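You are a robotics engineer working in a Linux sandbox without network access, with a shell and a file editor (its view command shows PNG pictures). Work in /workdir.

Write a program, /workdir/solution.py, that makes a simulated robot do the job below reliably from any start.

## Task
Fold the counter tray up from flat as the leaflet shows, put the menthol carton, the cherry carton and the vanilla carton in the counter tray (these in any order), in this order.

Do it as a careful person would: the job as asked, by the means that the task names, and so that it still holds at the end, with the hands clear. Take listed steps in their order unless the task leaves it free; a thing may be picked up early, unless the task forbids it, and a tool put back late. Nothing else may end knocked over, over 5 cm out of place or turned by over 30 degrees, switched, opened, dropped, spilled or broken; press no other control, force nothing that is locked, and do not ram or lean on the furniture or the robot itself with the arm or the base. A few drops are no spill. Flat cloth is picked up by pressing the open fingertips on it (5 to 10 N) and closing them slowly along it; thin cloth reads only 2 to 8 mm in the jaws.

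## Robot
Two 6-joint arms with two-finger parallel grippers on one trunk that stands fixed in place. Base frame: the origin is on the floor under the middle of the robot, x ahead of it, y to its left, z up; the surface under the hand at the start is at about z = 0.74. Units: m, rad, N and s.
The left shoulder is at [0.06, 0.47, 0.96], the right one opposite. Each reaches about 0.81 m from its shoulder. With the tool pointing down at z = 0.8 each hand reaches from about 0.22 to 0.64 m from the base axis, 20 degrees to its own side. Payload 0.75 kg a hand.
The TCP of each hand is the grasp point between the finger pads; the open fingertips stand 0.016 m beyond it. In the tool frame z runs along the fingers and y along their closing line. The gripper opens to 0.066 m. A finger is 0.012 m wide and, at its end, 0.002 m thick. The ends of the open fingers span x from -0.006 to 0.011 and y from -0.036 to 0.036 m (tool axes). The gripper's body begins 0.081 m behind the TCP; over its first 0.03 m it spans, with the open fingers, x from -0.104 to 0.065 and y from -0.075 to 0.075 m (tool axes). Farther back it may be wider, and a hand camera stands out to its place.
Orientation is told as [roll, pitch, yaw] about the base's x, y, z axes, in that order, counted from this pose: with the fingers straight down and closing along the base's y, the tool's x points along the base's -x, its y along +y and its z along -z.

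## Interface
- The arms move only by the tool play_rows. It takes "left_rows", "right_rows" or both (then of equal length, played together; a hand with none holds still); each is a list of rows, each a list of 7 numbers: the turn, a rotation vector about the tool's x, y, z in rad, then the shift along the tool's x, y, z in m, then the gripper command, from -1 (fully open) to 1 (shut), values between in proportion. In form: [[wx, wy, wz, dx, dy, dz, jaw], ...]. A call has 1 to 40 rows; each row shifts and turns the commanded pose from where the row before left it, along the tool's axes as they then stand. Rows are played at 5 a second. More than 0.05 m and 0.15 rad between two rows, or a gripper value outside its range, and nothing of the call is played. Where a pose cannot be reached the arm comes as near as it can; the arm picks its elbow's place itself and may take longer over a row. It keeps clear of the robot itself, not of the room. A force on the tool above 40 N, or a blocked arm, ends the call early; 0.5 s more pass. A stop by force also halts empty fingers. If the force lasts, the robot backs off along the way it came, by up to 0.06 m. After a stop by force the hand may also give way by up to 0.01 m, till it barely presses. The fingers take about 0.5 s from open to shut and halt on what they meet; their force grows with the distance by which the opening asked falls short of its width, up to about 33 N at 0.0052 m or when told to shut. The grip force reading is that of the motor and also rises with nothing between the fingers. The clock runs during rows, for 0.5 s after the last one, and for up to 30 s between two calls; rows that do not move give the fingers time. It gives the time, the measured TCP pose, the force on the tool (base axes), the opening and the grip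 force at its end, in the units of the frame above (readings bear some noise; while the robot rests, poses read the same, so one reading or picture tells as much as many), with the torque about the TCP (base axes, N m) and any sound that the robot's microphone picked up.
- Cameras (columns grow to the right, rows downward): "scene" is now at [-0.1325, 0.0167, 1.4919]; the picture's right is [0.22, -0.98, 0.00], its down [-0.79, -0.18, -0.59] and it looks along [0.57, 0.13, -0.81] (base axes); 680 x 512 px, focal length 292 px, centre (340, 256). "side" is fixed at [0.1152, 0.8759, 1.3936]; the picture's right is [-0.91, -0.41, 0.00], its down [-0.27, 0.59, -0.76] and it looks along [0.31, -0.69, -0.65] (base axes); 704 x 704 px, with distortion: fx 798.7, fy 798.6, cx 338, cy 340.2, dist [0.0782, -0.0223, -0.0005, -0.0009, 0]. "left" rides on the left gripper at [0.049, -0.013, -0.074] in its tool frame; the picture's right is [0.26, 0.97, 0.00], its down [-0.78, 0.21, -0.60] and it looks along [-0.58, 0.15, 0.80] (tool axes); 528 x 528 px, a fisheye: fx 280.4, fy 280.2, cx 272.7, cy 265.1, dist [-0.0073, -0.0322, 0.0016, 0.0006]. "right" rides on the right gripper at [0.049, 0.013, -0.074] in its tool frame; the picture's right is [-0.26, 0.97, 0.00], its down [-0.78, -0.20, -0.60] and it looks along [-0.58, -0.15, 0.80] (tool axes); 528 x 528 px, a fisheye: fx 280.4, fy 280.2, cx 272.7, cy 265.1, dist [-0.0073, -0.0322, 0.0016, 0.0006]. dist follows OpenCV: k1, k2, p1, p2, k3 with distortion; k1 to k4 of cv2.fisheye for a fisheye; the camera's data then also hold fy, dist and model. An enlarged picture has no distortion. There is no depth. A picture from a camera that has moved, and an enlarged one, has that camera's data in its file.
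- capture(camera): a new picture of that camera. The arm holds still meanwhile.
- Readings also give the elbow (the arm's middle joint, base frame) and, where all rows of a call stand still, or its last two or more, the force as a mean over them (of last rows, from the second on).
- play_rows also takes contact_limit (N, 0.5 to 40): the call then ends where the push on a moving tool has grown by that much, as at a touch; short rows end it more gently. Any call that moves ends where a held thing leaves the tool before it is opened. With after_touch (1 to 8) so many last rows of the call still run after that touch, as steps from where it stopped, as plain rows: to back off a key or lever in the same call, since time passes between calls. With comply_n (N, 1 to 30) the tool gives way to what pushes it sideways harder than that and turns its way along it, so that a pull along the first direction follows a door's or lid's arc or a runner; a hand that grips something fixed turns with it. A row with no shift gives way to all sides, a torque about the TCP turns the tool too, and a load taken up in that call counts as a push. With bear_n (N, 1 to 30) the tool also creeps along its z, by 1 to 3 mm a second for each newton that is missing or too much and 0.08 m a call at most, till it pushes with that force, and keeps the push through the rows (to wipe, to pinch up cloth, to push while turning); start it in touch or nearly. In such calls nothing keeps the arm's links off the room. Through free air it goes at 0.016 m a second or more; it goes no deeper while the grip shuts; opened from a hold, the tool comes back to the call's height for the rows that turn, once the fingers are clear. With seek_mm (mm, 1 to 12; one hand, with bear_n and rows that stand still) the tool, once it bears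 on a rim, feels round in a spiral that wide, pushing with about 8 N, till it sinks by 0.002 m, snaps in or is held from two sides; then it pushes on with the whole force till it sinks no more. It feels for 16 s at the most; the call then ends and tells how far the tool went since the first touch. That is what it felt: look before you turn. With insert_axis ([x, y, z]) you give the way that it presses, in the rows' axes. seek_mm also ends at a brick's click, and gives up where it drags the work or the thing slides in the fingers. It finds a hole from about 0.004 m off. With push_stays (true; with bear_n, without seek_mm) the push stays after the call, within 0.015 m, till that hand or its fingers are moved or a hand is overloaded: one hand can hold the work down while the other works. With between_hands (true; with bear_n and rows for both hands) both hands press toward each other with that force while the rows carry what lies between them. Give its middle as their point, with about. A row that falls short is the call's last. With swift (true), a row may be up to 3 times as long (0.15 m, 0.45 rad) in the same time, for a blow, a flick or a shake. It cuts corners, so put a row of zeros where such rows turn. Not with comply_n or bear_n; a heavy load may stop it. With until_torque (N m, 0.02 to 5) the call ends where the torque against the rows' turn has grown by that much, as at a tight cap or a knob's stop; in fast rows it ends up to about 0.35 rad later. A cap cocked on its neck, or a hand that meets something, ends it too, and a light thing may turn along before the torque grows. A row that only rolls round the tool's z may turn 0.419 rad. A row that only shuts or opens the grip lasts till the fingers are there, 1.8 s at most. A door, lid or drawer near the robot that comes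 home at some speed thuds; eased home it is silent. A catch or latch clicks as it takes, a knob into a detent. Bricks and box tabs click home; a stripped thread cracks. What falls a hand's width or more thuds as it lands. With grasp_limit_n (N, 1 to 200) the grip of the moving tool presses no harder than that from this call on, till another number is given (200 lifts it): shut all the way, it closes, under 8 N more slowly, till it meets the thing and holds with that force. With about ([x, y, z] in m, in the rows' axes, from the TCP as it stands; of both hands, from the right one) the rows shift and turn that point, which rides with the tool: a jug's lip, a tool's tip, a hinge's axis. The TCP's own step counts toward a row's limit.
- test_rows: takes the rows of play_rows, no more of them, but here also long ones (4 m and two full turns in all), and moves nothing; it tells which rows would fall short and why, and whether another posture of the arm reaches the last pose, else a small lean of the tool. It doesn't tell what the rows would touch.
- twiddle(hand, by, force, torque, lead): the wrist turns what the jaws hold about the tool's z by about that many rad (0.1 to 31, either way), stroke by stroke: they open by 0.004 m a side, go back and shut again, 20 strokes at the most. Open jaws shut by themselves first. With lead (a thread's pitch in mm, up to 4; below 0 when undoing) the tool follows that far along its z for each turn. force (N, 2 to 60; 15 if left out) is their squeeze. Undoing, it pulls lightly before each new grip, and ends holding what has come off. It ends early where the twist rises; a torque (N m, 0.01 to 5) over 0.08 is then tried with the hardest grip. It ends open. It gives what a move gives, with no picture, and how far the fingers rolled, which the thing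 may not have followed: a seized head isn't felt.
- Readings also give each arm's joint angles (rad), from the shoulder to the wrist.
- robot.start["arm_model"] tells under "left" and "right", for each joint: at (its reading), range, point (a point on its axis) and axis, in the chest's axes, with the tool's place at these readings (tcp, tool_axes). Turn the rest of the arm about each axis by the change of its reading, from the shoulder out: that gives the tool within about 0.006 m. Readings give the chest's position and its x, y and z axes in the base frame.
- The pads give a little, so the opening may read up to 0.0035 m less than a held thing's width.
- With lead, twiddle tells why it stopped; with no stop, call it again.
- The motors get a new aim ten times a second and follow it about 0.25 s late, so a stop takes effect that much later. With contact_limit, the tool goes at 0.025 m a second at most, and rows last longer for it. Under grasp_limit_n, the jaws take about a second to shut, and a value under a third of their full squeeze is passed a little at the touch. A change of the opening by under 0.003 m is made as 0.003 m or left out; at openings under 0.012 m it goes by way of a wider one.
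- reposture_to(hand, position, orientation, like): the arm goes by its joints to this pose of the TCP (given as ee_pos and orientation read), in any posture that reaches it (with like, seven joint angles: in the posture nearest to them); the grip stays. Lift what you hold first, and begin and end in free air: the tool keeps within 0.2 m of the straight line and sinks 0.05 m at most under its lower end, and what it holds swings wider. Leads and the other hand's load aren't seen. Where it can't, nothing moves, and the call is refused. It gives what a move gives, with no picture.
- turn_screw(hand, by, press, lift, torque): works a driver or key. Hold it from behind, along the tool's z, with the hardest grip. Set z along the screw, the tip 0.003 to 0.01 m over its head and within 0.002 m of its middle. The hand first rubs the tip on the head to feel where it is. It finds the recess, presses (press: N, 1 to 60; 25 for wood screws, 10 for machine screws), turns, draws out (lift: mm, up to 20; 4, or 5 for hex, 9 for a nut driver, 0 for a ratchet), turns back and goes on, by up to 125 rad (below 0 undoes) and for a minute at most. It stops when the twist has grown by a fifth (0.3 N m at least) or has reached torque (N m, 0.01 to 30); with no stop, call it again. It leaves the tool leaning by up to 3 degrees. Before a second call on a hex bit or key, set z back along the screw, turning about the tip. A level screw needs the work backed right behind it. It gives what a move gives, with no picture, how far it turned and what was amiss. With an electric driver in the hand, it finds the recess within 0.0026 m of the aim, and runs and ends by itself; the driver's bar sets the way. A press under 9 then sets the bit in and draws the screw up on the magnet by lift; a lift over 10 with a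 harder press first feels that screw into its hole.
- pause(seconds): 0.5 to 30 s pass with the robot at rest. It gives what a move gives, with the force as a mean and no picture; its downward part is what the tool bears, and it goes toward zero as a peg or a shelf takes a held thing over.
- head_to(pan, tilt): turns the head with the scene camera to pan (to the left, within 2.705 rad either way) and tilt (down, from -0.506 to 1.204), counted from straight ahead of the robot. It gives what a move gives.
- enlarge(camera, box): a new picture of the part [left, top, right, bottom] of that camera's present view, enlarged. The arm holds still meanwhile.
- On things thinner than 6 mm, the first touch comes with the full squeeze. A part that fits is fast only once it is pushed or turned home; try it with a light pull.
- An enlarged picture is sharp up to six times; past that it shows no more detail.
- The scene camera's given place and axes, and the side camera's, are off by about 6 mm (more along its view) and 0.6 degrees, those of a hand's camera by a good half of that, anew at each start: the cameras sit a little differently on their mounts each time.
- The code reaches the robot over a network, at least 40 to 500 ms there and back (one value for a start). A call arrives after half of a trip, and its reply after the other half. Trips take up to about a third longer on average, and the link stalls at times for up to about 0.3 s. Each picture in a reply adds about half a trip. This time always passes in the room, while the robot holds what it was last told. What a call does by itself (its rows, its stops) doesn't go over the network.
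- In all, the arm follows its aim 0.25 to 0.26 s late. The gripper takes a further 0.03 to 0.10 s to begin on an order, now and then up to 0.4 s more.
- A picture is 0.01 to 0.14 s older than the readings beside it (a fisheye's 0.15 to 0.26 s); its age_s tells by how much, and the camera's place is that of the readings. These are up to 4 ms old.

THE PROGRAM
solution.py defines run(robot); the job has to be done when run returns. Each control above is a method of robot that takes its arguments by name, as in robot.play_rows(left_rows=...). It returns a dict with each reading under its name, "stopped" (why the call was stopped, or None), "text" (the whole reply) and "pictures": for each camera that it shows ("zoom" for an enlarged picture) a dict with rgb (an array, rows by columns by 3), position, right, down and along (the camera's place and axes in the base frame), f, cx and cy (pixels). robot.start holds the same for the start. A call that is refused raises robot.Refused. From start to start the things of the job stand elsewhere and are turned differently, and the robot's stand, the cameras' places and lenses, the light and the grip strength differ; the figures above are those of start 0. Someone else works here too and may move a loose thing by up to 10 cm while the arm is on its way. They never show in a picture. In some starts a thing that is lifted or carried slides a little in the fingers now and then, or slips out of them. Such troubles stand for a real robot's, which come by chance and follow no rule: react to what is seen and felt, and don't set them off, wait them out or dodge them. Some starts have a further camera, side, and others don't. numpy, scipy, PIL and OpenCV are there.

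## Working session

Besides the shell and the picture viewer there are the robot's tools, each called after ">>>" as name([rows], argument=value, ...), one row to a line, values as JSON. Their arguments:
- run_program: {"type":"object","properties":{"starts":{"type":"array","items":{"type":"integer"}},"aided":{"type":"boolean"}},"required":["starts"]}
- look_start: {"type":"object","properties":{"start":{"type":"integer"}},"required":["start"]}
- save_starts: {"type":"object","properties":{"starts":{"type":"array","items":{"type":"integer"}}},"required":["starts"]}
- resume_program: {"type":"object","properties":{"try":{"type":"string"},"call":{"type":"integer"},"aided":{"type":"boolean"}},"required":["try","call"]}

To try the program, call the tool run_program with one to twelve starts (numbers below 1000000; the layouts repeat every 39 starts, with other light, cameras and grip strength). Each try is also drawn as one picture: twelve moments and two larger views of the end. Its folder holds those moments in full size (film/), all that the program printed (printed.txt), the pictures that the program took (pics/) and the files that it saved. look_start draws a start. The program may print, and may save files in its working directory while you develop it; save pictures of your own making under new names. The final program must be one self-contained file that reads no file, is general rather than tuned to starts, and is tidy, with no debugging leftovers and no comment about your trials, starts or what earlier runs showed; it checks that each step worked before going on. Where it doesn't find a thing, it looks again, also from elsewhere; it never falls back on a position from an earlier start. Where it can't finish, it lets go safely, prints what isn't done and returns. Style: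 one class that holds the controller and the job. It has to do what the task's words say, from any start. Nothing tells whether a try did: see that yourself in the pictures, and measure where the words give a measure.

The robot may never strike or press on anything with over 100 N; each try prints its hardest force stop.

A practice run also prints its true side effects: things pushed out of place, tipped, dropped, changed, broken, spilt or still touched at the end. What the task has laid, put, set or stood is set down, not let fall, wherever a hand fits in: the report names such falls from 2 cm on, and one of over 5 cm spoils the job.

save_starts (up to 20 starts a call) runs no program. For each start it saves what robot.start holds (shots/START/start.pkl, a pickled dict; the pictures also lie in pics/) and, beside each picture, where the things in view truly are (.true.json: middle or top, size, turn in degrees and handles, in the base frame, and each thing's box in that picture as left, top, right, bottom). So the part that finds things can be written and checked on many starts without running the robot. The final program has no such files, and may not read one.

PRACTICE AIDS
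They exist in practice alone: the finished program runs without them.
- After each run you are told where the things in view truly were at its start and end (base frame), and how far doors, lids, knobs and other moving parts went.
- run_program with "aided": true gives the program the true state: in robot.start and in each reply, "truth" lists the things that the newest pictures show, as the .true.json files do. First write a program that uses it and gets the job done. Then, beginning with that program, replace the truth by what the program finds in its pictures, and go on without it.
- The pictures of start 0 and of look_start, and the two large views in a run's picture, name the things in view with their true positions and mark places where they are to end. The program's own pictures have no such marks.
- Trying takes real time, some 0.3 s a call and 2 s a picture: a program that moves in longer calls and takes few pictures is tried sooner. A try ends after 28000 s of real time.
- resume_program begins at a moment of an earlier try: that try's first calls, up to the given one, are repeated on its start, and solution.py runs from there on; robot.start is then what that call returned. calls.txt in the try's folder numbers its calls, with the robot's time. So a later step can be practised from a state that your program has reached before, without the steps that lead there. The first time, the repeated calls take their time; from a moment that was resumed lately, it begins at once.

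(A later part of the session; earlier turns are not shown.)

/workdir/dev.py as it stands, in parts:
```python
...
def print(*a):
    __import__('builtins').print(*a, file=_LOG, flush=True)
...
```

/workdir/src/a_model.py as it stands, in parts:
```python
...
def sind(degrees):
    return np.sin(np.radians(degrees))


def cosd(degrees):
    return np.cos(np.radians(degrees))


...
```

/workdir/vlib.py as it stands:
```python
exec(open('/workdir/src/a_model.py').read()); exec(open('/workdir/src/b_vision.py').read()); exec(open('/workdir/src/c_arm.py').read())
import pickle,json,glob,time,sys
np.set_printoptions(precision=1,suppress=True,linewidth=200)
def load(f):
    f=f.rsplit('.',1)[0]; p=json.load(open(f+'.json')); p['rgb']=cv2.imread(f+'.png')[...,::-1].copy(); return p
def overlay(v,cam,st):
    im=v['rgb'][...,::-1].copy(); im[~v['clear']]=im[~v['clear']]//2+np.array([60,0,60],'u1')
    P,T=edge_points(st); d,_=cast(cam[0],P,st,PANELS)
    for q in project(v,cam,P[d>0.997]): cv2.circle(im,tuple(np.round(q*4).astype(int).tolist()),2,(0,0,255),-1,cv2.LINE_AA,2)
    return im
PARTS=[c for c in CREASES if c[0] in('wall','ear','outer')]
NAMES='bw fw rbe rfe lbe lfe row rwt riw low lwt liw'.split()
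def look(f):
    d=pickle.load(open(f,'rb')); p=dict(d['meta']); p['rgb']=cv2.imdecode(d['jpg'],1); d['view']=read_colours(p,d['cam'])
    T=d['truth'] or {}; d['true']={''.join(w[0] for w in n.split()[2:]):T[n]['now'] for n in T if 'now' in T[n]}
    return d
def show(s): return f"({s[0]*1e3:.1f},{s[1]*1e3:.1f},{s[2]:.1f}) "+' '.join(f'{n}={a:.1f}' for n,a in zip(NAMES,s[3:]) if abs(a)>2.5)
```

```bash
cd /workdir; tail -12 runs/078_start0/log.txt | cut -c1-150; cat > seg.sh <<'E'
#!/bin/bash
# seg.sh RUN FROM_MARK TO_MARK
sed -n "/^MARK $2\$/,/^MARK $3\$/p" runs/$1*/log.txt | grep -v 'travel<\|^MARK' | grep -v "${4:-press<hold\|^  look.*True}" | sed -E 's/ [lr][bf]e=(8[0-9]|90)(\.[0-9])?//g' | cut -c1-175
E
chmod +x seg.sh; ./seg.sh 078_start24 363 419
```

```text
    ~~~~~~~~~~~^^^^^^^^^^^^^^^^^^^^^^^^
  File "solution.py", line 1579, in logged
    try: TrayJob.play(self, paths, free, **kw)
         ~~~~~~~~~~~~^^^^^^^^^^^^^^^^^^^^^^^^^
  File "solution.py", line 688, in play
    self.learn(side)
    ~~~~~~~~~~^^^^^^
  File "solution.py", line 651, in learn
    misses = arm.command - arm.q - sag - np.sign(arm.run) * friction
             ~~~~~~~~~~~~^~~~~~~
TypeError: unsupported operand type(s) for -: 'NoneType' and 'float'

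 LOOK 368 True (383.5,-13.5,86.7) bw=87.9 fw=76.9 row=36.0 rwt=2.8 riw=2.9 | true (376,-19,87,t0) bw=76 fw=89 low=38
STEP 368 t=827 real=418 ('set_wall', -1)
  371 go<grip_wall r@[-30,-67,22] e[-0.2 -0.  -0.1] F[2,2,2] g45 
  372 grip_wall<set_wall r@[-30,-67,20] e[-1.4  0.3 -2.7] F[0,0,6] g2 (378,-19,87,t0) bw=76 fw=89 low=38
  373 release_wall<set_wall r@[-30,-63,20] e[-0.3  0.2 -2.3] F[1,2,-4] g45 (378,-19,87,t0) bw=88 fw=89 low=38
  374 lift<release_wall r@[-30,-63,102] e[-0.7  1.7 -0.2] F[0,0,-4] g45 (378,-19,87,t0) bw=88 fw=89 low=38
 LOOK 379 True (385.0,-13.9,86.7) bw=87.9 fw=88.6 row=35.8 rwt=2.7 riw=2.7 | true (378,-19,87,t0) bw=88 fw=89 low=38
STEP 379 t=854 real=429 ('roll_end', 1)
  389 go<roll_end l@[208,0,50] e[ 0.9  0.4 -1.3] F[-6,3,3] g60 
  390 roll_end<attempt l@[92,0,13] e[ 1.3 -0.9  4.2] F[7,-10,-2] g60 (377,-20,87,t0) bw=88 fw=88 liw=58 low=90 lwt=99
  391 roll_end<attempt l@[110,0,23] e[ 1.2 -0.7 -2.8] F[9,-31,-18] g63 r@[-15,-1,5] e[-0.5 -0.5 -0.2] F[5,23,27] g0 (376,-20,87,t0) bw=88 fw=88 liw=111 low=90 lwt=69
  392 roll_end<attempt l@[99,-1,20] e[-0.   0.7 -0.4] F[-7,8,2] g60 r@[-15,-1,5] e[-1.4 -2.5 -0.5] F[1,-2,11] g0 (376,-20,87,t0) bw=88 fw=88 liw=109 low=90 lwt=70
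  393 lift<roll_end l@[99,-1,102] e[-0.5 -0.6  0.6] F[-1,2,-6] g60 r@[-15,-1,87] e[-1.2  0.9 -1.1] F[-1,1,-6] g0 (376,-19,87,t0) bw=88 fw=88 liw=109 low=90 lwt=70
 LOOK 398 True (383.0,-14.3,87.0) bw=87.1 fw=88.6 row=88.9 rwt=90.9 riw=78.4 | true (376,-19,87,t0) bw=88 fw=88 liw=109 low=90 lwt=70
STEP 398 t=904 real=454 ('seat_end', 1)
  401 press<seat_end l@[110,0,67] e[ 0.3  1.4 -0.9] F[1,-2,3] g20 
  402 press<seat_end l@[110,0,58] e[0.6 1.1 1.6] F[2,-2,8] g20 (376,-20,87,t0) bw=88 fw=88 liw=109 low=90 lwt=70
  403 press<seat_end l@[111,0,60] e[ 0.   0.3 -0.3] F[6,-7,18] g20 (376,-20,87,t0) bw=88 fw=88 liw=108 low=90 lwt=70
  404 press<seat_end l@[111,0,60] e[-0.   0.3 -0.2] F[2,-2,19] g20 (376,-20,87,t0) bw=88 fw=88 liw=108 low=90 lwt=70
  405 press<seat_end l@[111,0,60] e[-0.   0.4 -0.3] F[6,-7,23] g20 (376,-20,87,t0) bw=88 fw=88 liw=108 low=90 lwt=70
  406 lift<seat_end l@[111,0,112] e[-0.5 -0.   0.6] F[0,1,-5] g20 (375,-19,87,t0) bw=88 fw=88 liw=108 low=90 lwt=70
 LOOK 411 True (382.6,-13.5,87.2) bw=87.1 fw=88.5 row=88.9 rwt=90.9 riw=78.4 | true (375,-19,87,t0) bw=88 fw=88 liw=108 low=90 lwt=70
STEP 411 t=934 real=468 ('seat_end', 1)
  414 press<seat_end l@[110,0,67] e[-0.1  0.3  0.2] F[2,-2,3] g20 
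  415 press<seat_end l@[110,0,58] e[0.2 0.7 1.6] F[2,-2,10] g19 (375,-19,87,t0) bw=88 fw=88 liw=108 low=90 lwt=70
  416 press<seat_end l@[111,0,60] e[ 0.1  0.1 -0.2] F[5,-6,20] g19 (375,-19,87,t0) bw=88 fw=88 liw=108 low=90 lwt=70
  417 press<seat_end l@[111,0,60] e[ 0.1  0.2 -0.2] F[2,-2,20] g19 (375,-19,87,t0) bw=88 fw=88 liw=108 low=90 lwt=70
  418 press<seat_end l@[111,0,60] e[ 0.2  0.1 -0.2] F[6,-6,24] g19 (375,-19,87,t0) bw=88 fw=88 liw=108 low=90 lwt=70
  419 lift<seat_end l@[111,0,112] e[0.9 0.9 1. ] F[-1,0,-5] g20 (375,-18,87,t0) bw=88 fw=88 liw=108 low=90 lwt=70
```

```bash
cd /workdir; ./seg.sh 078_start26 418 472; ./seg.sh 078_start26 110 111 | head -2;  grep -h 'cal ' runs/078_start2[46]/log.txt
```

```text
 LOOK 423 True (383.6,1.8,92.5) bw=87.3 fw=75.4 row=35.1 rwt=3.1 | true (375,-4,92,t0) bw=88 fw=74 row=37
STEP 423 t=980 real=486 ('set_wall', -1)
  426 go<grip_wall r@[-30,-67,21] e[-0.1  0.1  0.6] F[4,2,2] g45 
  427 grip_wall<set_wall r@[-30,-67,19] e[-1.5 -0.5 -2.3] F[0,-1,5] g2 (377,-5,92,t0) bw=88 fw=74 row=37
  428 release_wall<set_wall r@[-30,-63,20] e[-0.6 -0.9 -3.1] F[3,2,-4] g45 (377,-5,92,t0) bw=88 fw=88 row=37
  429 lift<release_wall r@[-30,-63,102] e[-3.2 -0.7 -1. ] F[-2,-1,-5] g45 (377,-5,92,t0) bw=88 fw=88 row=37
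 LOOK 434 True (385.8,1.4,92.9) bw=87.3 fw=88.9 row=34.7 rwt=3.9 | true (377,-5,92,t0) bw=88 fw=88 row=37
STEP 434 t=1008 real=498 ('roll_end', 1)
  443 go<roll_end l@[208,0,50] e[-1.2  2.2 -0.8] F[-4,3,4] g60 
  444 roll_end<attempt l@[92,0,13] e[ 2.1 -2.8  4. ] F[4,-7,-1] g60 (377,-5,92,t0) bw=88 fw=88 riw=54 row=90 rwt=100
  445 roll_end<attempt l@[110,0,23] e[ 2.4 -0.7 -0.5] F[8,-24,-15] g63 r@[-16,-1,5] e[ 0.3 -1.7 -0.2] F[-3,14,24] g0 (377,-5,92,t0) bw=88 fw=88 riw=110 row=90 rwt=70
  446 roll_end<attempt l@[99,-3,22] e[ 0.9 -0.4  0.8] F[-6,6,2] g60 r@[-16,-1,5] e[ 0.1 -1.6 -0.4] F[-2,-2,9] g0 (377,-5,92,t0) bw=88 fw=88 riw=109 row=90 rwt=70
  447 lift<roll_end l@[99,-3,104] e[ 0.8 -2.5  2.7] F[1,0,-4] g60 r@[-16,-1,87] e[-0.5  2.  -1.4] F[0,0,-6] g0 (377,-5,92,t0) bw=88 fw=88 riw=109 row=90 rwt=70
 LOOK 452 True (385.6,0.7,92.9) bw=87.2 fw=88.9 row=89.4 rwt=90.9 riw=78.4 lwt=3.9 | true (377,-5,92,t0) bw=88 fw=88 riw=109 row=90 rwt=70
STEP 452 t=1058 real=523 ('seat_end', 1)
  455 press<seat_end l@[110,0,67] e[0.2 0.9 0.6] F[0,-1,3] g20 
  456 press<seat_end l@[110,0,58] e[0.1 1.1 1. ] F[1,-1,7] g20 (377,-5,92,t0) bw=88 fw=88 riw=109 row=90 rwt=70
  457 press<seat_end l@[111,0,59] e[ 0.1  0.3 -0.3] F[5,-6,17] g20 (377,-5,92,t0) bw=88 fw=88 riw=108 row=90 rwt=70
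  458 press<seat_end l@[111,0,59] e[ 0.1  0.3 -0.4] F[1,-2,20] g20 (377,-5,92,t0) bw=88 fw=88 riw=108 row=90 rwt=70
  459 lift<seat_end l@[111,0,111] e[ 0.7 -0.1  1.5] F[0,0,-4] g20 (376,-4,92,t0) bw=88 fw=88 riw=108 row=90 rwt=70
 LOOK 464 True (384.9,2.3,93.0) bw=87.2 fw=88.9 row=89.4 rwt=90.9 riw=78.4 lwt=4.0 | true (376,-4,92,t0) bw=88 fw=88 riw=108 row=90 rwt=70
STEP 464 t=1086 real=536 ('seat_end', 1)
  467 press<seat_end l@[110,0,67] e[ 0.7 -0.6 -0.9] F[0,0,2] g20 
  468 press<seat_end l@[110,0,58] e[ 0.7 -0.7  1. ] F[2,0,7] g20 (376,-4,92,t0) bw=88 fw=88 riw=108 row=90 rwt=70
  469 press<seat_end l@[109,-1,59] e[ 0.2 -0.  -0.3] F[4,-2,19] g20 (376,-4,92,t0) bw=88 fw=88 riw=108 row=90 rwt=70
  470 press<seat_end l@[109,-1,59] e[ 0.1  0.1 -0.3] F[-3,3,18] g20 (376,-4,92,t0) bw=88 fw=88 riw=108 row=90 rwt=70
  471 press<seat_end l@[109,-1,59] e[ 0.2  0.  -0.5] F[-1,0,26] g20 (376,-4,92,t0) bw=88 fw=88 riw=108 row=90 rwt=70
  472 lift<seat_end l@[109,-1,111] e[ 1.2 -1.6  0. ] F[-1,1,-4] g20 (376,-4,92,t0) bw=88 fw=88 riw=108 row=90 rwt=70
 LOOK 115 True (372.3,3.1,90.8) bw=20.7 fw=5.8 rbe=4.4 lbe=4.7 row=2.6 low=5.4 | true (367,-4,91,t7) fw=8
STEP 115 t=216 real=118 ('scoop_wall', -1)
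  cal [array([ 0.9, -0.4,  1.2, -4.1, -2.6,  0.7]), array([-1.3,  0.2, -0.6,  4.3, -1. , -0.4])] [ -1.1  22.3   4.9 -18.7   3.8 -11.9]
  cal [array([ 1. , -0.2,  0.5, -4.4, -1.8,  1.4]), array([-1. ,  0.1, -0.7,  3.8, -1.2, -0.2])] [ -6.4  13.4  -4.1 -11.5  -7.3  -5.3]
  cal [array([ 0.3,  0.3, -0.5, -3.7,  0.2, -2.1]), array([-0.3,  0.1, -0.8,  2.8, -2.2, -4.6])] [ -5.2  10.9 -12.3  -2.4 -20.3   7.2]
  cal [array([ 0.3,  0.2, -0.4, -3.4,  0.1, -2.3]), array([-0.4,  0.1, -0.6,  3.1, -2.4, -5.2])] [ -4.5   8.8 -12.5  -1.6 -19.5   9.4]
```

```bash
cd /workdir; cat > t7.py <<'E'
from vlib import *
for r in ['075_start33','076_start33','078_start24','078_start26']:
    last={}
    for f in sorted(glob.glob(f'runs/{r}/look_*.pkl'),key=lambda f:int(f.split('_')[-1][:-4])):
        d=pickle.load(open(f,'rb')); T=d['truth']; t={''.join(w[0] for w in n.split()[2:]):T[n]['now'] for n in T if 'now' in T[n]}
        for e in 'rl':
            o,a,b=(t.get(e+k,0) for k in ('ow','wt','iw'))
            if a>30 and np.abs(np.array([o,a,b])-last.get(e,0)).max()>0.35:
                last[e]=np.array([o,a,b])
                print(r[:11],f.split('_')[-1][:-4],e,o,a,b,'sum %.1f'%(o+a+b),'tab u %.2f z %.2f'%(115.9+53*cosd(o)+6.7*cosd(o+a)+53.4*cosd(o+a+b),1+53*sind(o)+6.7*sind(o+a)+53.4*sind(o+a+b)),'walls',t['bw'],t['fw'])
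E
python3 t7.py; ./seg.sh 078_start24 438 469 'press<\|look\|lift<\|go<'| cut -c1-200;  ./seg.sh 078_start26 491 521 'press<\|look\|lift<\|go<'
```

```text
075_start33 380 r 89.6 76.3 102.7 sum 268.6 tab u 108.47 z 2.25 walls 87.5 87.1
075_start33 392 r 89.4 90.3 89.0 sum 268.7 tab u 108.54 z 0.65 walls 88.0 87.9
076_start33 392 r 89.4 90.3 89.0 sum 268.7 tab u 108.54 z 0.65 walls 88.0 87.9
076_start33 430 l 89.6 76.4 102.6 sum 268.6 tab u 108.46 z 2.24 walls 89.0 88.1
076_start33 443 l 89.5 91.3 87.9 sum 268.7 tab u 108.45 z 0.52 walls 89.3 89.3
078_start24 398 l 89.8 69.6 108.8 sum 268.2 tab u 108.14 z 2.98 walls 87.5 87.9
078_start24 411 l 89.7 69.9 108.2 sum 267.8 tab u 107.85 z 2.97 walls 87.5 87.9
078_start24 429 l 89.7 69.9 107.8 sum 267.4 tab u 107.48 z 2.99 walls 87.5 87.4
078_start24 443 l 89.6 69.9 106.4 sum 265.9 tab u 106.18 z 3.08 walls 87.5 88.4
078_start24 461 r 89.8 69.6 108.9 sum 268.3 tab u 108.23 z 2.98 walls 87.4 88.3
078_start24 461 l 89.6 69.9 106.0 sum 265.5 tab u 105.80 z 3.11 walls 87.4 88.3
078_start24 474 r 89.8 69.9 108.4 sum 268.1 tab u 108.03 z 2.95 walls 87.4 88.3
078_start24 487 r 89.7 69.9 108.0 sum 267.6 tab u 107.66 z 2.98 walls 87.4 88.3
078_start24 487 l 51.5 53.2 63.3 sum 168.0 tab u 94.96 z 60.06 walls 87.4 88.3
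078_start24 504 l 51.2 69.8 0.7 sum 121.7 tab u 117.60 z 93.48 walls 87.4 88.3
078_start24 521 r 89.7 69.9 107.3 sum 266.9 tab u 107.01 z 3.01 walls 87.3 88.2
078_start24 521 l 51.2 71.9 -0.8 sum 122.3 tab u 116.92 z 93.05 walls 87.3 88.2
078_start24 539 r 89.7 69.9 106.9 sum 266.5 tab u 106.64 z 3.03 walls 87.3 88.1
078_start24 539 l 51.2 73.5 -1.0 sum 123.7 tab u 115.67 z 92.24 walls 87.3 88.1
078_start24 556 l 51.2 76.1 -1.7 sum 125.6 tab u 113.96 z 91.05 walls 87.3 88.1
078_start24 568 r 89.6 69.9 106.5 sum 266.0 tab u 106.27 z 3.08 walls 87.3 88.1
078_start24 568 l 50.0 75.9 -1.7 sum 124.2 tab u 116.02 z 91.19 walls 87.3 88.1
078_start24 619 r 89.6 69.9 106.1 sum 265.6 tab u 105.90 z 3.10 walls 87.3 88.1
078_start26 452 r 89.8 69.6 108.7 sum 268.1 tab u 108.04 z 2.99 walls 88.3 87.8
078_start26 464 r 89.7 69.9 108.3 sum 267.9 tab u 107.94 z 2.97 walls 88.3 87.8
078_start26 477 r 89.7 70.0 107.9 sum 267.6 tab u 107.66 z 2.97 walls 88.3 87.8
078_start26 496 r 89.6 69.9 106.4 sum 265.9 tab u 106.18 z 3.08 walls 88.3 87.7
078_start26 514 r 89.6 69.9 106.0 sum 265.5 tab u 105.80 z 3.11 walls 88.3 87.7
078_start26 514 l 89.6 76.4 102.6 sum 268.6 tab u 108.46 z 2.24 walls 88.3 87.7
078_start26 526 l 89.4 90.6 88.7 sum 268.7 tab u 108.54 z 0.61 walls 88.3 87.7
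078_start26 544 r 51.5 55.3 63.3 sum 170.1 tab u 94.35 z 58.07 walls 88.3 87.8
 LOOK 443 True (385.0,-10.4,87.7) bw=87.5 fw=88.6 row=89.1 rwt=91.2 riw=78.4 low=37.0 liw=2.6 | true (378,-16,88,t0) bw=88 fw=88 liw=106 low=90 lwt=70 row=38
STEP 443 t=1006 real=502 ('roll_end', -1)
  453 roll_end<attempt r@[-92,0,13] e[0.6 1.3 1.7] F[5,9,0] g60 (378,-16,88,t0) bw=88 fw=88 liw=106 low=90 lwt=70 riw=58 row=90 rwt=99
  454 roll_end<attempt r@[-110,0,23] e[ 0.3  1.  -5.8] F[4,26,-19] g63 l@[15,-1,7] e[ 0.5  0.9 -0.8] F[1,-19,24] g0 (378,-16,88,t0) bw=87 fw=88 liw=106 low=90 lwt=70 riw=111 r
  455 roll_end<attempt r@[-99,0,17] e[-0.3 -0.9 -1.9] F[-6,-7,2] g60 l@[15,-1,7] e[-0.1  2.6 -0.3] F[2,-2,9] g0 (377,-17,87,t0) bw=87 fw=88 liw=106 low=90 lwt=70 riw=109 row=9
 LOOK 461 True (384.7,-11.3,87.4) bw=87.5 fw=88.6 row=89.1 rwt=93.6 riw=79.2 low=90.4 lwt=89.9 liw=78.0 | true (377,-17,87,t0) bw=87 fw=88 liw=106 low=90 lwt=70 riw=109 row=90
STEP 461 t=1056 real=528 ('seat_end', -1)
 LOOK 496 True (389.0,3.4,93.3) bw=87.2 fw=88.9 row=89.2 rwt=90.8 riw=78.3 low=36.0 liw=3.5 | true (380,-3,93,t0) bw=88 fw=88 low=38 riw=106 row=90 rwt=70
STEP 496 t=1159 real=572 ('roll_end', -1)
  506 roll_end<attempt r@[-92,0,13] e[1.6 2.2 3.9] F[7,9,-2] g60 (379,-1,93,t0) bw=88 fw=88 liw=55 low=90 lwt=100 riw=106 row=90 rwt=70
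  507 roll_end<attempt r@[-110,0,23] e[ 1.8  1.  -2.4] F[10,30,-16] g64 l@[16,-3,6] e[-0.5  1.8 -0.7] F[2,-20,24] g0 (379,-2,93,t0) bw=88 fw=88 liw=110 low=90 lwt=70 riw=106 r
  508 roll_end<attempt r@[-99,-2,21] e[ 0.6 -0.   0.8] F[-8,-7,2] g60 l@[16,-3,6] e[-1.1  3.3 -0.4] F[1,0,10] g0 (379,-3,93,t0) bw=88 fw=88 liw=103 low=90 lwt=76 riw=106 row=9
 LOOK 514 True (387.9,2.6,93.0) bw=87.2 fw=88.9 row=88.6 rwt=90.7 riw=78.2 low=90.7 lwt=90.9 liw=78.4 | true (379,-3,93,t0) bw=88 fw=88 liw=103 low=90 lwt=76 riw=106 row=90 rw
STEP 514 t=1210 real=598 ('seat_end', -1)
   >> heard: click, click
```

```bash
cd /workdir
./seg.sh 078_start26 91 127 'zzz' | cut -c1-170 | sed -n '2,3p;9,16p'; ls runs/078_start26/pics | grep right | tail -4; python3 - <<'E'
from vlib import *
d=look('runs/078_start26/look_115.pkl'); a=d['view']['rgb'][...,::-1]
f=sorted(glob.glob('runs/078_start26/pics/*right.png'))[-1]; b=cv2.imread(f)[8:520]
cv2.imwrite('v/a.png',np.hstack([a,b]))
E
```

```text
STEP 96 t=175 real=95 ('crack',)
  look 98 True (374.8,2.5,90.7)  | true (366,-4,90,t0)
  look 104 True (374.9,2.7,90.7)  | true (366,-4,90,t0)
  105 go<crack r@[-60,120,8] e[-0.2  0.9  0.8] F[0,1,3] g40 
  106 go<crack r@[-60,120,-2] e[-0.9  1.9  1.6] F[0,4,6] g40 (366,-4,90,t0)
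  107 crack<attempt r@[-60,113,0] e[-2.4  0.1 -0.1] F[-15,-8,8] g42 l@[7,-80,8] e[-1.2  1.6 -4.2] F[1,6,19] g0 (366,-4,90,t0)
  108 crack<attempt r@[-60,110,30] e[-1.7 -1.2 -1.3] F[-6,1,4] g42 l@[7,-80,8] e[-0.7  1.8 -4.3] F[3,2,22] g0 (368,-4,91,t9) bw=2 fw=9 low=2 row=2
  109 crack<attempt r@[-60,122,32] e[-0.1  0.8 -0.6] F[5,10,-3] g40 l@[7,-80,8] e[-0.7  1.8 -4.1] F[-6,5,20] g0 (368,-4,91,t8) fw=8 low=2 row=2
  110 lift<crack l@[7,-80,90] e[2.7 0.  6.8] F[-3,2,-3] g0 r@[-60,122,114] e[-3.   0.4  0.1] F[-1,-2,-5] g40 (367,-4,91,t7) fw=8
 LOOK 115 True (372.3,3.1,90.8) bw=20.7 fw=5.8 rbe=4.4 lbe=4.7 row=2.6 low=5.4 | true (367,-4,91,t7) fw=8
720_right.json
720_right.png
737_right.json
737_right.png
```

View /workdir/v/a.png

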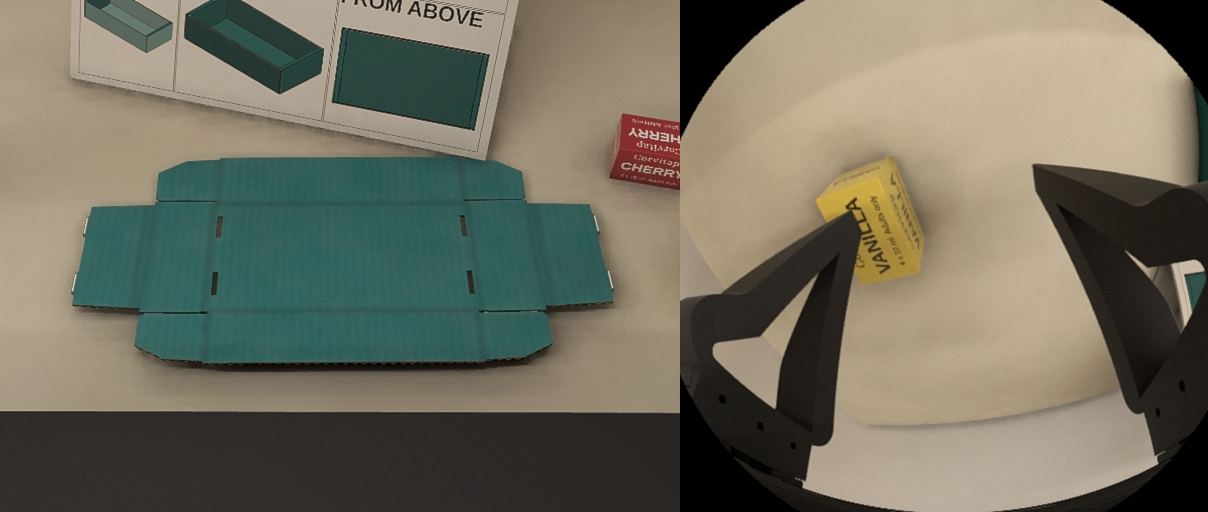

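```bash
cd /workdir; grep 'cartons\|^STEP.*put_\|not where' runs/078_start26/log.txt | cut -c1-170 | sed -n '1,7p;12,22p'; ./seg.sh 078_start26 555 571 'zzz' | sed -E 's/ ([lr](be|fe|iw|ow|wt)|[bf]w)=?[0-9.]*//g'; ./seg.sh 078_start26 41 54 'zzz'
```

```text
  cartons m(422,382,136) c(473,-299,79) v(354,-293,46) unseen [] stand [ 48.2 -14.   58.6  25.6] bench None
  cartons m(428,395,137) c(485,-285,78) v(365,-280,46) unseen [] stand [ 49.4 -12.8  59.8  27.2] bench [380.   0.  90.]
STEP 30 t=48 real=29 ('put_aside', 'vanilla')
  cartons m(427,395,137) c(485,-285,78) v(370,-329,1) unseen [] stand [ 49.4 -12.8  59.8  27.2] bench [380.   0.  90.]
  cartons m(426,394,138) c(486,-285,79) v(369,-329,0) unseen [] stand [ 49.8 -12.8  59.8  27.2] bench [380.   0.  90.]
  cartons m(426,394,138) c(486,-285,79) v(369,-329,0) unseen [] stand [ 49.8 -13.2  59.8  27.2] bench [380.   0.  90.]
STEP 526 t=1238 real=610 ('put_in', 'menthol')
  cartons m(394,63,2) c(400,-51,5) v(368,-328,0) unseen [] stand [ 52.2 -13.6  59.8  27.2] bench [380.   0.  90.]
STEP 576 t=1332 real=647 ('put_in', 'vanilla')
  cartons m(393,63,179) c(400,-51,5) v(370,-327,0) unseen [] stand [ 51.8 -13.2  59.8  27.2] bench [380.   0.  90.]
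STEP 592 t=1357 real=655 ('put_in', 'vanilla')
  cartons m(394,63,2) c(400,-51,5) v(370,-328,1) unseen [] stand [ 52.2 -13.6  59.8  27.2] bench [380.   0.  90.]
STEP 608 t=1381 real=664 ('put_in', 'vanilla')
  cartons m(394,63,2) c(400,-51,5) v(369,-329,0) unseen [] stand [ 52.2 -13.2  59.8  27.2] bench [380.   0.  90.]
STEP 624 t=1405 real=672 ('put_in', 'vanilla')
STEP 640 t=1430 real=682 ('put_in', 'vanilla')
  cartons m(394,63,2) c(401,-52,5) v(371,-328,0) unseen [] stand [ 52.2 -13.6  59.8  27.2] bench [380.   0.  90.]
STEP 656 t=1455 real=691 ('put_in', 'vanilla')
 LOOK 560 True (388.2,13.5,93.4) | true (379,6,93,t0)
  cartons m(393,63,179) c(400,-51,5) v(369,-329,0) unseen [] stand [ 52.2 -13.6  59.8  27.2] bench [380.   0.  90.]
STEP 560 t=1308 real=638 ('put_in', 'vanilla')
  564 go<move_carton r@[-343,38,65] e[0.7 0.2 1.5] F[1,2,4] g66 
  565 go<move_carton r@[-343,38,25] e[ 1.2 -0.4 -0.4] F[2,0,4] g66 
  566 move_carton<put_aside r@[-343,38,25] e[ 1.6 -0.5 -1.6] F[1,0,6] g43 (379,6,93,t0)
  567 move_carton<put_aside r@[-342,38,43] e[-2.   1.4 -1.6] F[-2,-1,-6] g43 
  568 go<move_carton r@[-342,38,35] e[0.3 1.3 0.4] F[-5,-1,2] g43 
  569 go<move_carton r@[-342,38,21] e[-0.6 -0.   1.9] F[0,1,11] g43 (379,6,93,t0)
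  570 let_go<move_carton r@[-342,38,21] e[-1.6 -0.6 -0.8] F[2,1,3] g51 (379,6,93,t0)
  571 lift<let_go r@[-342,38,93] e[ 0.1 -0.8 -1.6] F[-2,-1,-6] g51 (379,6,93,t0)
 LOOK 46 True (315.1,31.3,90.9)  | true (307,25,91,t0)
  cartons m(427,395,137) c(485,-285,78) v(370,-329,1) unseen [] stand [ 49.4 -12.8  59.8  27.2] bench [380.   0.  90.]
STEP 46 t=76 real=41 ('drag_tray',)
  look 48 True (314.9,31.3,91.0)  | true (307,25,91,t0)
  49 press<drag_tray l@[0,0,13] e[-0.4  0.7 -1. ] F[0,-1,2] g0 
  50 press<drag_tray l@[0,0,4] e[-0.8  1.2  0.5] F[-1,3,6] g0 (307,25,91,t0)
  51 press<drag_tray l@[1,1,4] e[ 0.2 -0.2 -0.3] F[1,-1,10] g0 (307,25,91,t0)
  52 press<drag_tray l@[1,1,4] e[ 0.2 -0.1 -0.4] F[3,-8,13] g0 (307,25,91,t0)
  53 drag_tray<attempt l@[-31,-64,4] e[-3.9  3.3 -0.3] F[-5,9,16] g0 (366,-4,90,t0)
  54 lift<drag_tray l@[-31,-64,86] e[-0.4 -0.1 -0.4] F[1,0,-5] g0 (366,-4,90,t0)
```

```bash
cd /workdir; ./seg.sh 078_start24 563 575 'zzz' | sed -E 's/ ([lr](be|fe|iw|ow|wt)|[bf]w)=?[0-9.]*//g' | cut -c1-150;  ./seg.sh 078_start24 57 85 'press\|cartons' | cut -c1-150; grep '^ LOOK' runs/078_start24/log.txt | sed -E 's/ [lr](be|fe|iw|ow|wt)=[-0-9.]*//g' | sed -n '7,18p' | cut -c1-120; grep '^ LOOK' runs/078_start26/log.txt | sed -E 's/ [lr](be|fe|iw|ow|wt)=[-0-9.]*//g' | sed -n '7,20p' | cut -c1-120
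```

```text
 LOOK 568 True (391.2,-6.0,82.1)-15.6 | true (384,-12,82,t0)-2 
  cartons m(515,368,170) c(412,-331,0) v(293,-328,1) unseen [] stand [ 63.8 -18.   68.2  22.8] bench [390.   0.  90.]
STEP 568 t=1310 real=643 ('drag_tray',)
  look 570 True (391.2,-6.0,82.1)  | true (384,-12,82,t0)
  571 press<drag_tray r@[0,0,13] e[ 1.8 -1.5  0.9] F[0,2,2] g0 
  572 press<drag_tray r@[0,0,4] e[-0.3 -4.5 -0.7] F[-6,-9,5] g0 (384,-12,82,t0)-2
  573 press<drag_tray r@[-5,0,3] e[ 0.4  0.4 -0.3] F[5,8,13] g0 (384,-11,82,t0)-2
  574 drag_tray<attempt r@[1,2,3] e[ 0.7 -4.  -0.3] F[-2,-4,11] g0 (384,-10,82,t0)-2
  575 lift<drag_tray r@[1,2,85] e[ 1.4 -1.1  0.1] F[1,1,-5] g0 (384,-10,82,t0)-2
 LOOK 62 True (362.0,-10.4,38.2)  | true (356,-16,39,t0)
STEP 62 t=104 real=53 ('drag_tray',)
  look 64 True (362.0,-10.4,38.1)  | true (356,-16,39,t0)
  70 drag_tray<attempt l@[117,103,4] e[ 3.2  4.1 -0.9] F[4,0,8] g0 r@[-30,-147,3] e[-8.5 -0.8 -0.1] F[-10,-8,20] g0 (382,1,84,t0)
  71 lift<drag_tray l@[117,103,86] e[1.  1.5 0.3] F[-2,1,-5] g0 r@[-30,-147,85] e[-2.3  4.4  3.2] F[0,0,-6] g0 (382,1,84,t0)
 LOOK 76 False (362.0,-10.4,38.1)  | true (382,1,84,t0)
 LOOK 77 True (387.6,5.6,83.8)  | true (382,1,84,t0)
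STEP 77 t=134 real=68 ('drag_tray',)
  look 79 True (387.1,5.8,83.8)  | true (382,1,84,t0)
  84 drag_tray<attempt l@[138,13,3] e[ 3.2  2.1 -0.2] F[1,0,6] g0 r@[-147,-21,3] e[-6.6  2.3 -0.9] F[-3,2,16] g0 (383,-3,88,t0)
  85 lift<drag_tray l@[138,13,85] e[1.3 0.5 0.4] F[-2,1,-4] g0 r@[-147,-21,85] e[-0.9  1.9 -1. ] F[0,1,-5] g0 (383,-3,88,t0)
 LOOK 90 True (388.6,1.5,87.8)  | true (383,-3,88,t0)
 LOOK 126 True (390.4,2.1,87.9)  | true (383,-3,88,t0)
 LOOK 144 True (392.2,1.9,88.0) fw=7.9 | true (385,-3,88,t0) bw=8
 LOOK 164 True (395.3,-0.5,87.5) bw=66.8 fw=22.3 | true (388,-6,88,t0) bw=23 fw=67
 LOOK 180 True (394.0,-1.4,87.6) bw=66.8 fw=50.7 | true (387,-7,88,t0) bw=49 fw=67
 LOOK 203 True (391.7,-3.5,87.9) bw=66.1 fw=87.1 | true (384,-9,88,t0) bw=86 fw=67
 LOOK 221 True (390.3,-5.5,88.1) bw=66.0 fw=88.7 | true (383,-11,88,t0) bw=87 fw=67
 LOOK 243 True (387.4,-8.3,87.9) bw=87.5 fw=88.5 | true (380,-14,88,t0) bw=87 fw=89
 LOOK 261 True (386.0,-10.0,87.8) bw=88.5 fw=88.5 | true (378,-15,88,t0) bw=87 fw=90
 LOOK 283 True (384.9,-15.0,84.9) bw=79.2 fw=88.3 | true (377,-20,85,t0) bw=87 fw=80
 LOOK 305 True (382.7,-15.5,86.7) bw=79.3 fw=76.1 | true (375,-21,87,t0) bw=75 fw=80
 LOOK 327 True (385.1,-12.7,89.0) bw=79.6 fw=76.0 | true (378,-18,89,t0) bw=75 fw=80
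 LOOK 132 True (370.4,0.8,91.7) bw=2.6 fw=10.7 | true (363,-5,91,t0) fw=8
 LOOK 153 True (373.4,1.4,90.7) bw=66.0 fw=17.6 | true (365,-5,90,t0) bw=67 fw=17
 LOOK 169 True (372.8,1.0,90.7) bw=65.8 fw=47.6 | true (364,-5,90,t0) bw=67 fw=47
 LOOK 192 True (370.4,0.8,91.5) bw=65.1 fw=86.1 | true (361,-6,91,t0) bw=67 fw=85
 LOOK 210 True (368.6,-0.7,91.8) bw=65.0 fw=87.6 | true (359,-7,91,t0) bw=66 fw=86
 LOOK 228 True (367.3,-1.2,91.8) bw=65.0 fw=89.2 | true (358,-7,91,t0) bw=66 fw=88
 LOOK 241 True (374.3,-1.2,91.8) bw=65.0 fw=89.1 | true (365,-8,91,t0) bw=66 fw=88
 LOOK 264 True (372.8,-3.6,91.6) bw=86.6 fw=89.0 | true (364,-10,91,t0) bw=88 fw=88
 LOOK 283 True (372.1,-4.8,91.5) bw=87.4 fw=88.9 | true (363,-11,91,t0) bw=89 fw=88
 LOOK 302 True (370.4,-6.3,91.4) bw=89.4 fw=88.8 | true (362,-13,91,t0) bw=91 fw=88
 LOOK 324 True (370.5,-10.1,90.0) bw=81.9 fw=88.7 | true (361,-16,90,t0) bw=83 fw=87
 LOOK 347 True (367.5,-11.6,92.2) bw=81.9 fw=76.6 | true (359,-18,92,t0) bw=83 fw=75
 LOOK 360 True (378.5,-3.4,92.4) bw=81.8 fw=76.5 | true (370,-10,92,t0) bw=83 fw=75
 LOOK 382 True (378.4,2.0,94.8) bw=82.4 fw=76.5 | true (370,-4,94,t0) bw=84 fw=75
```

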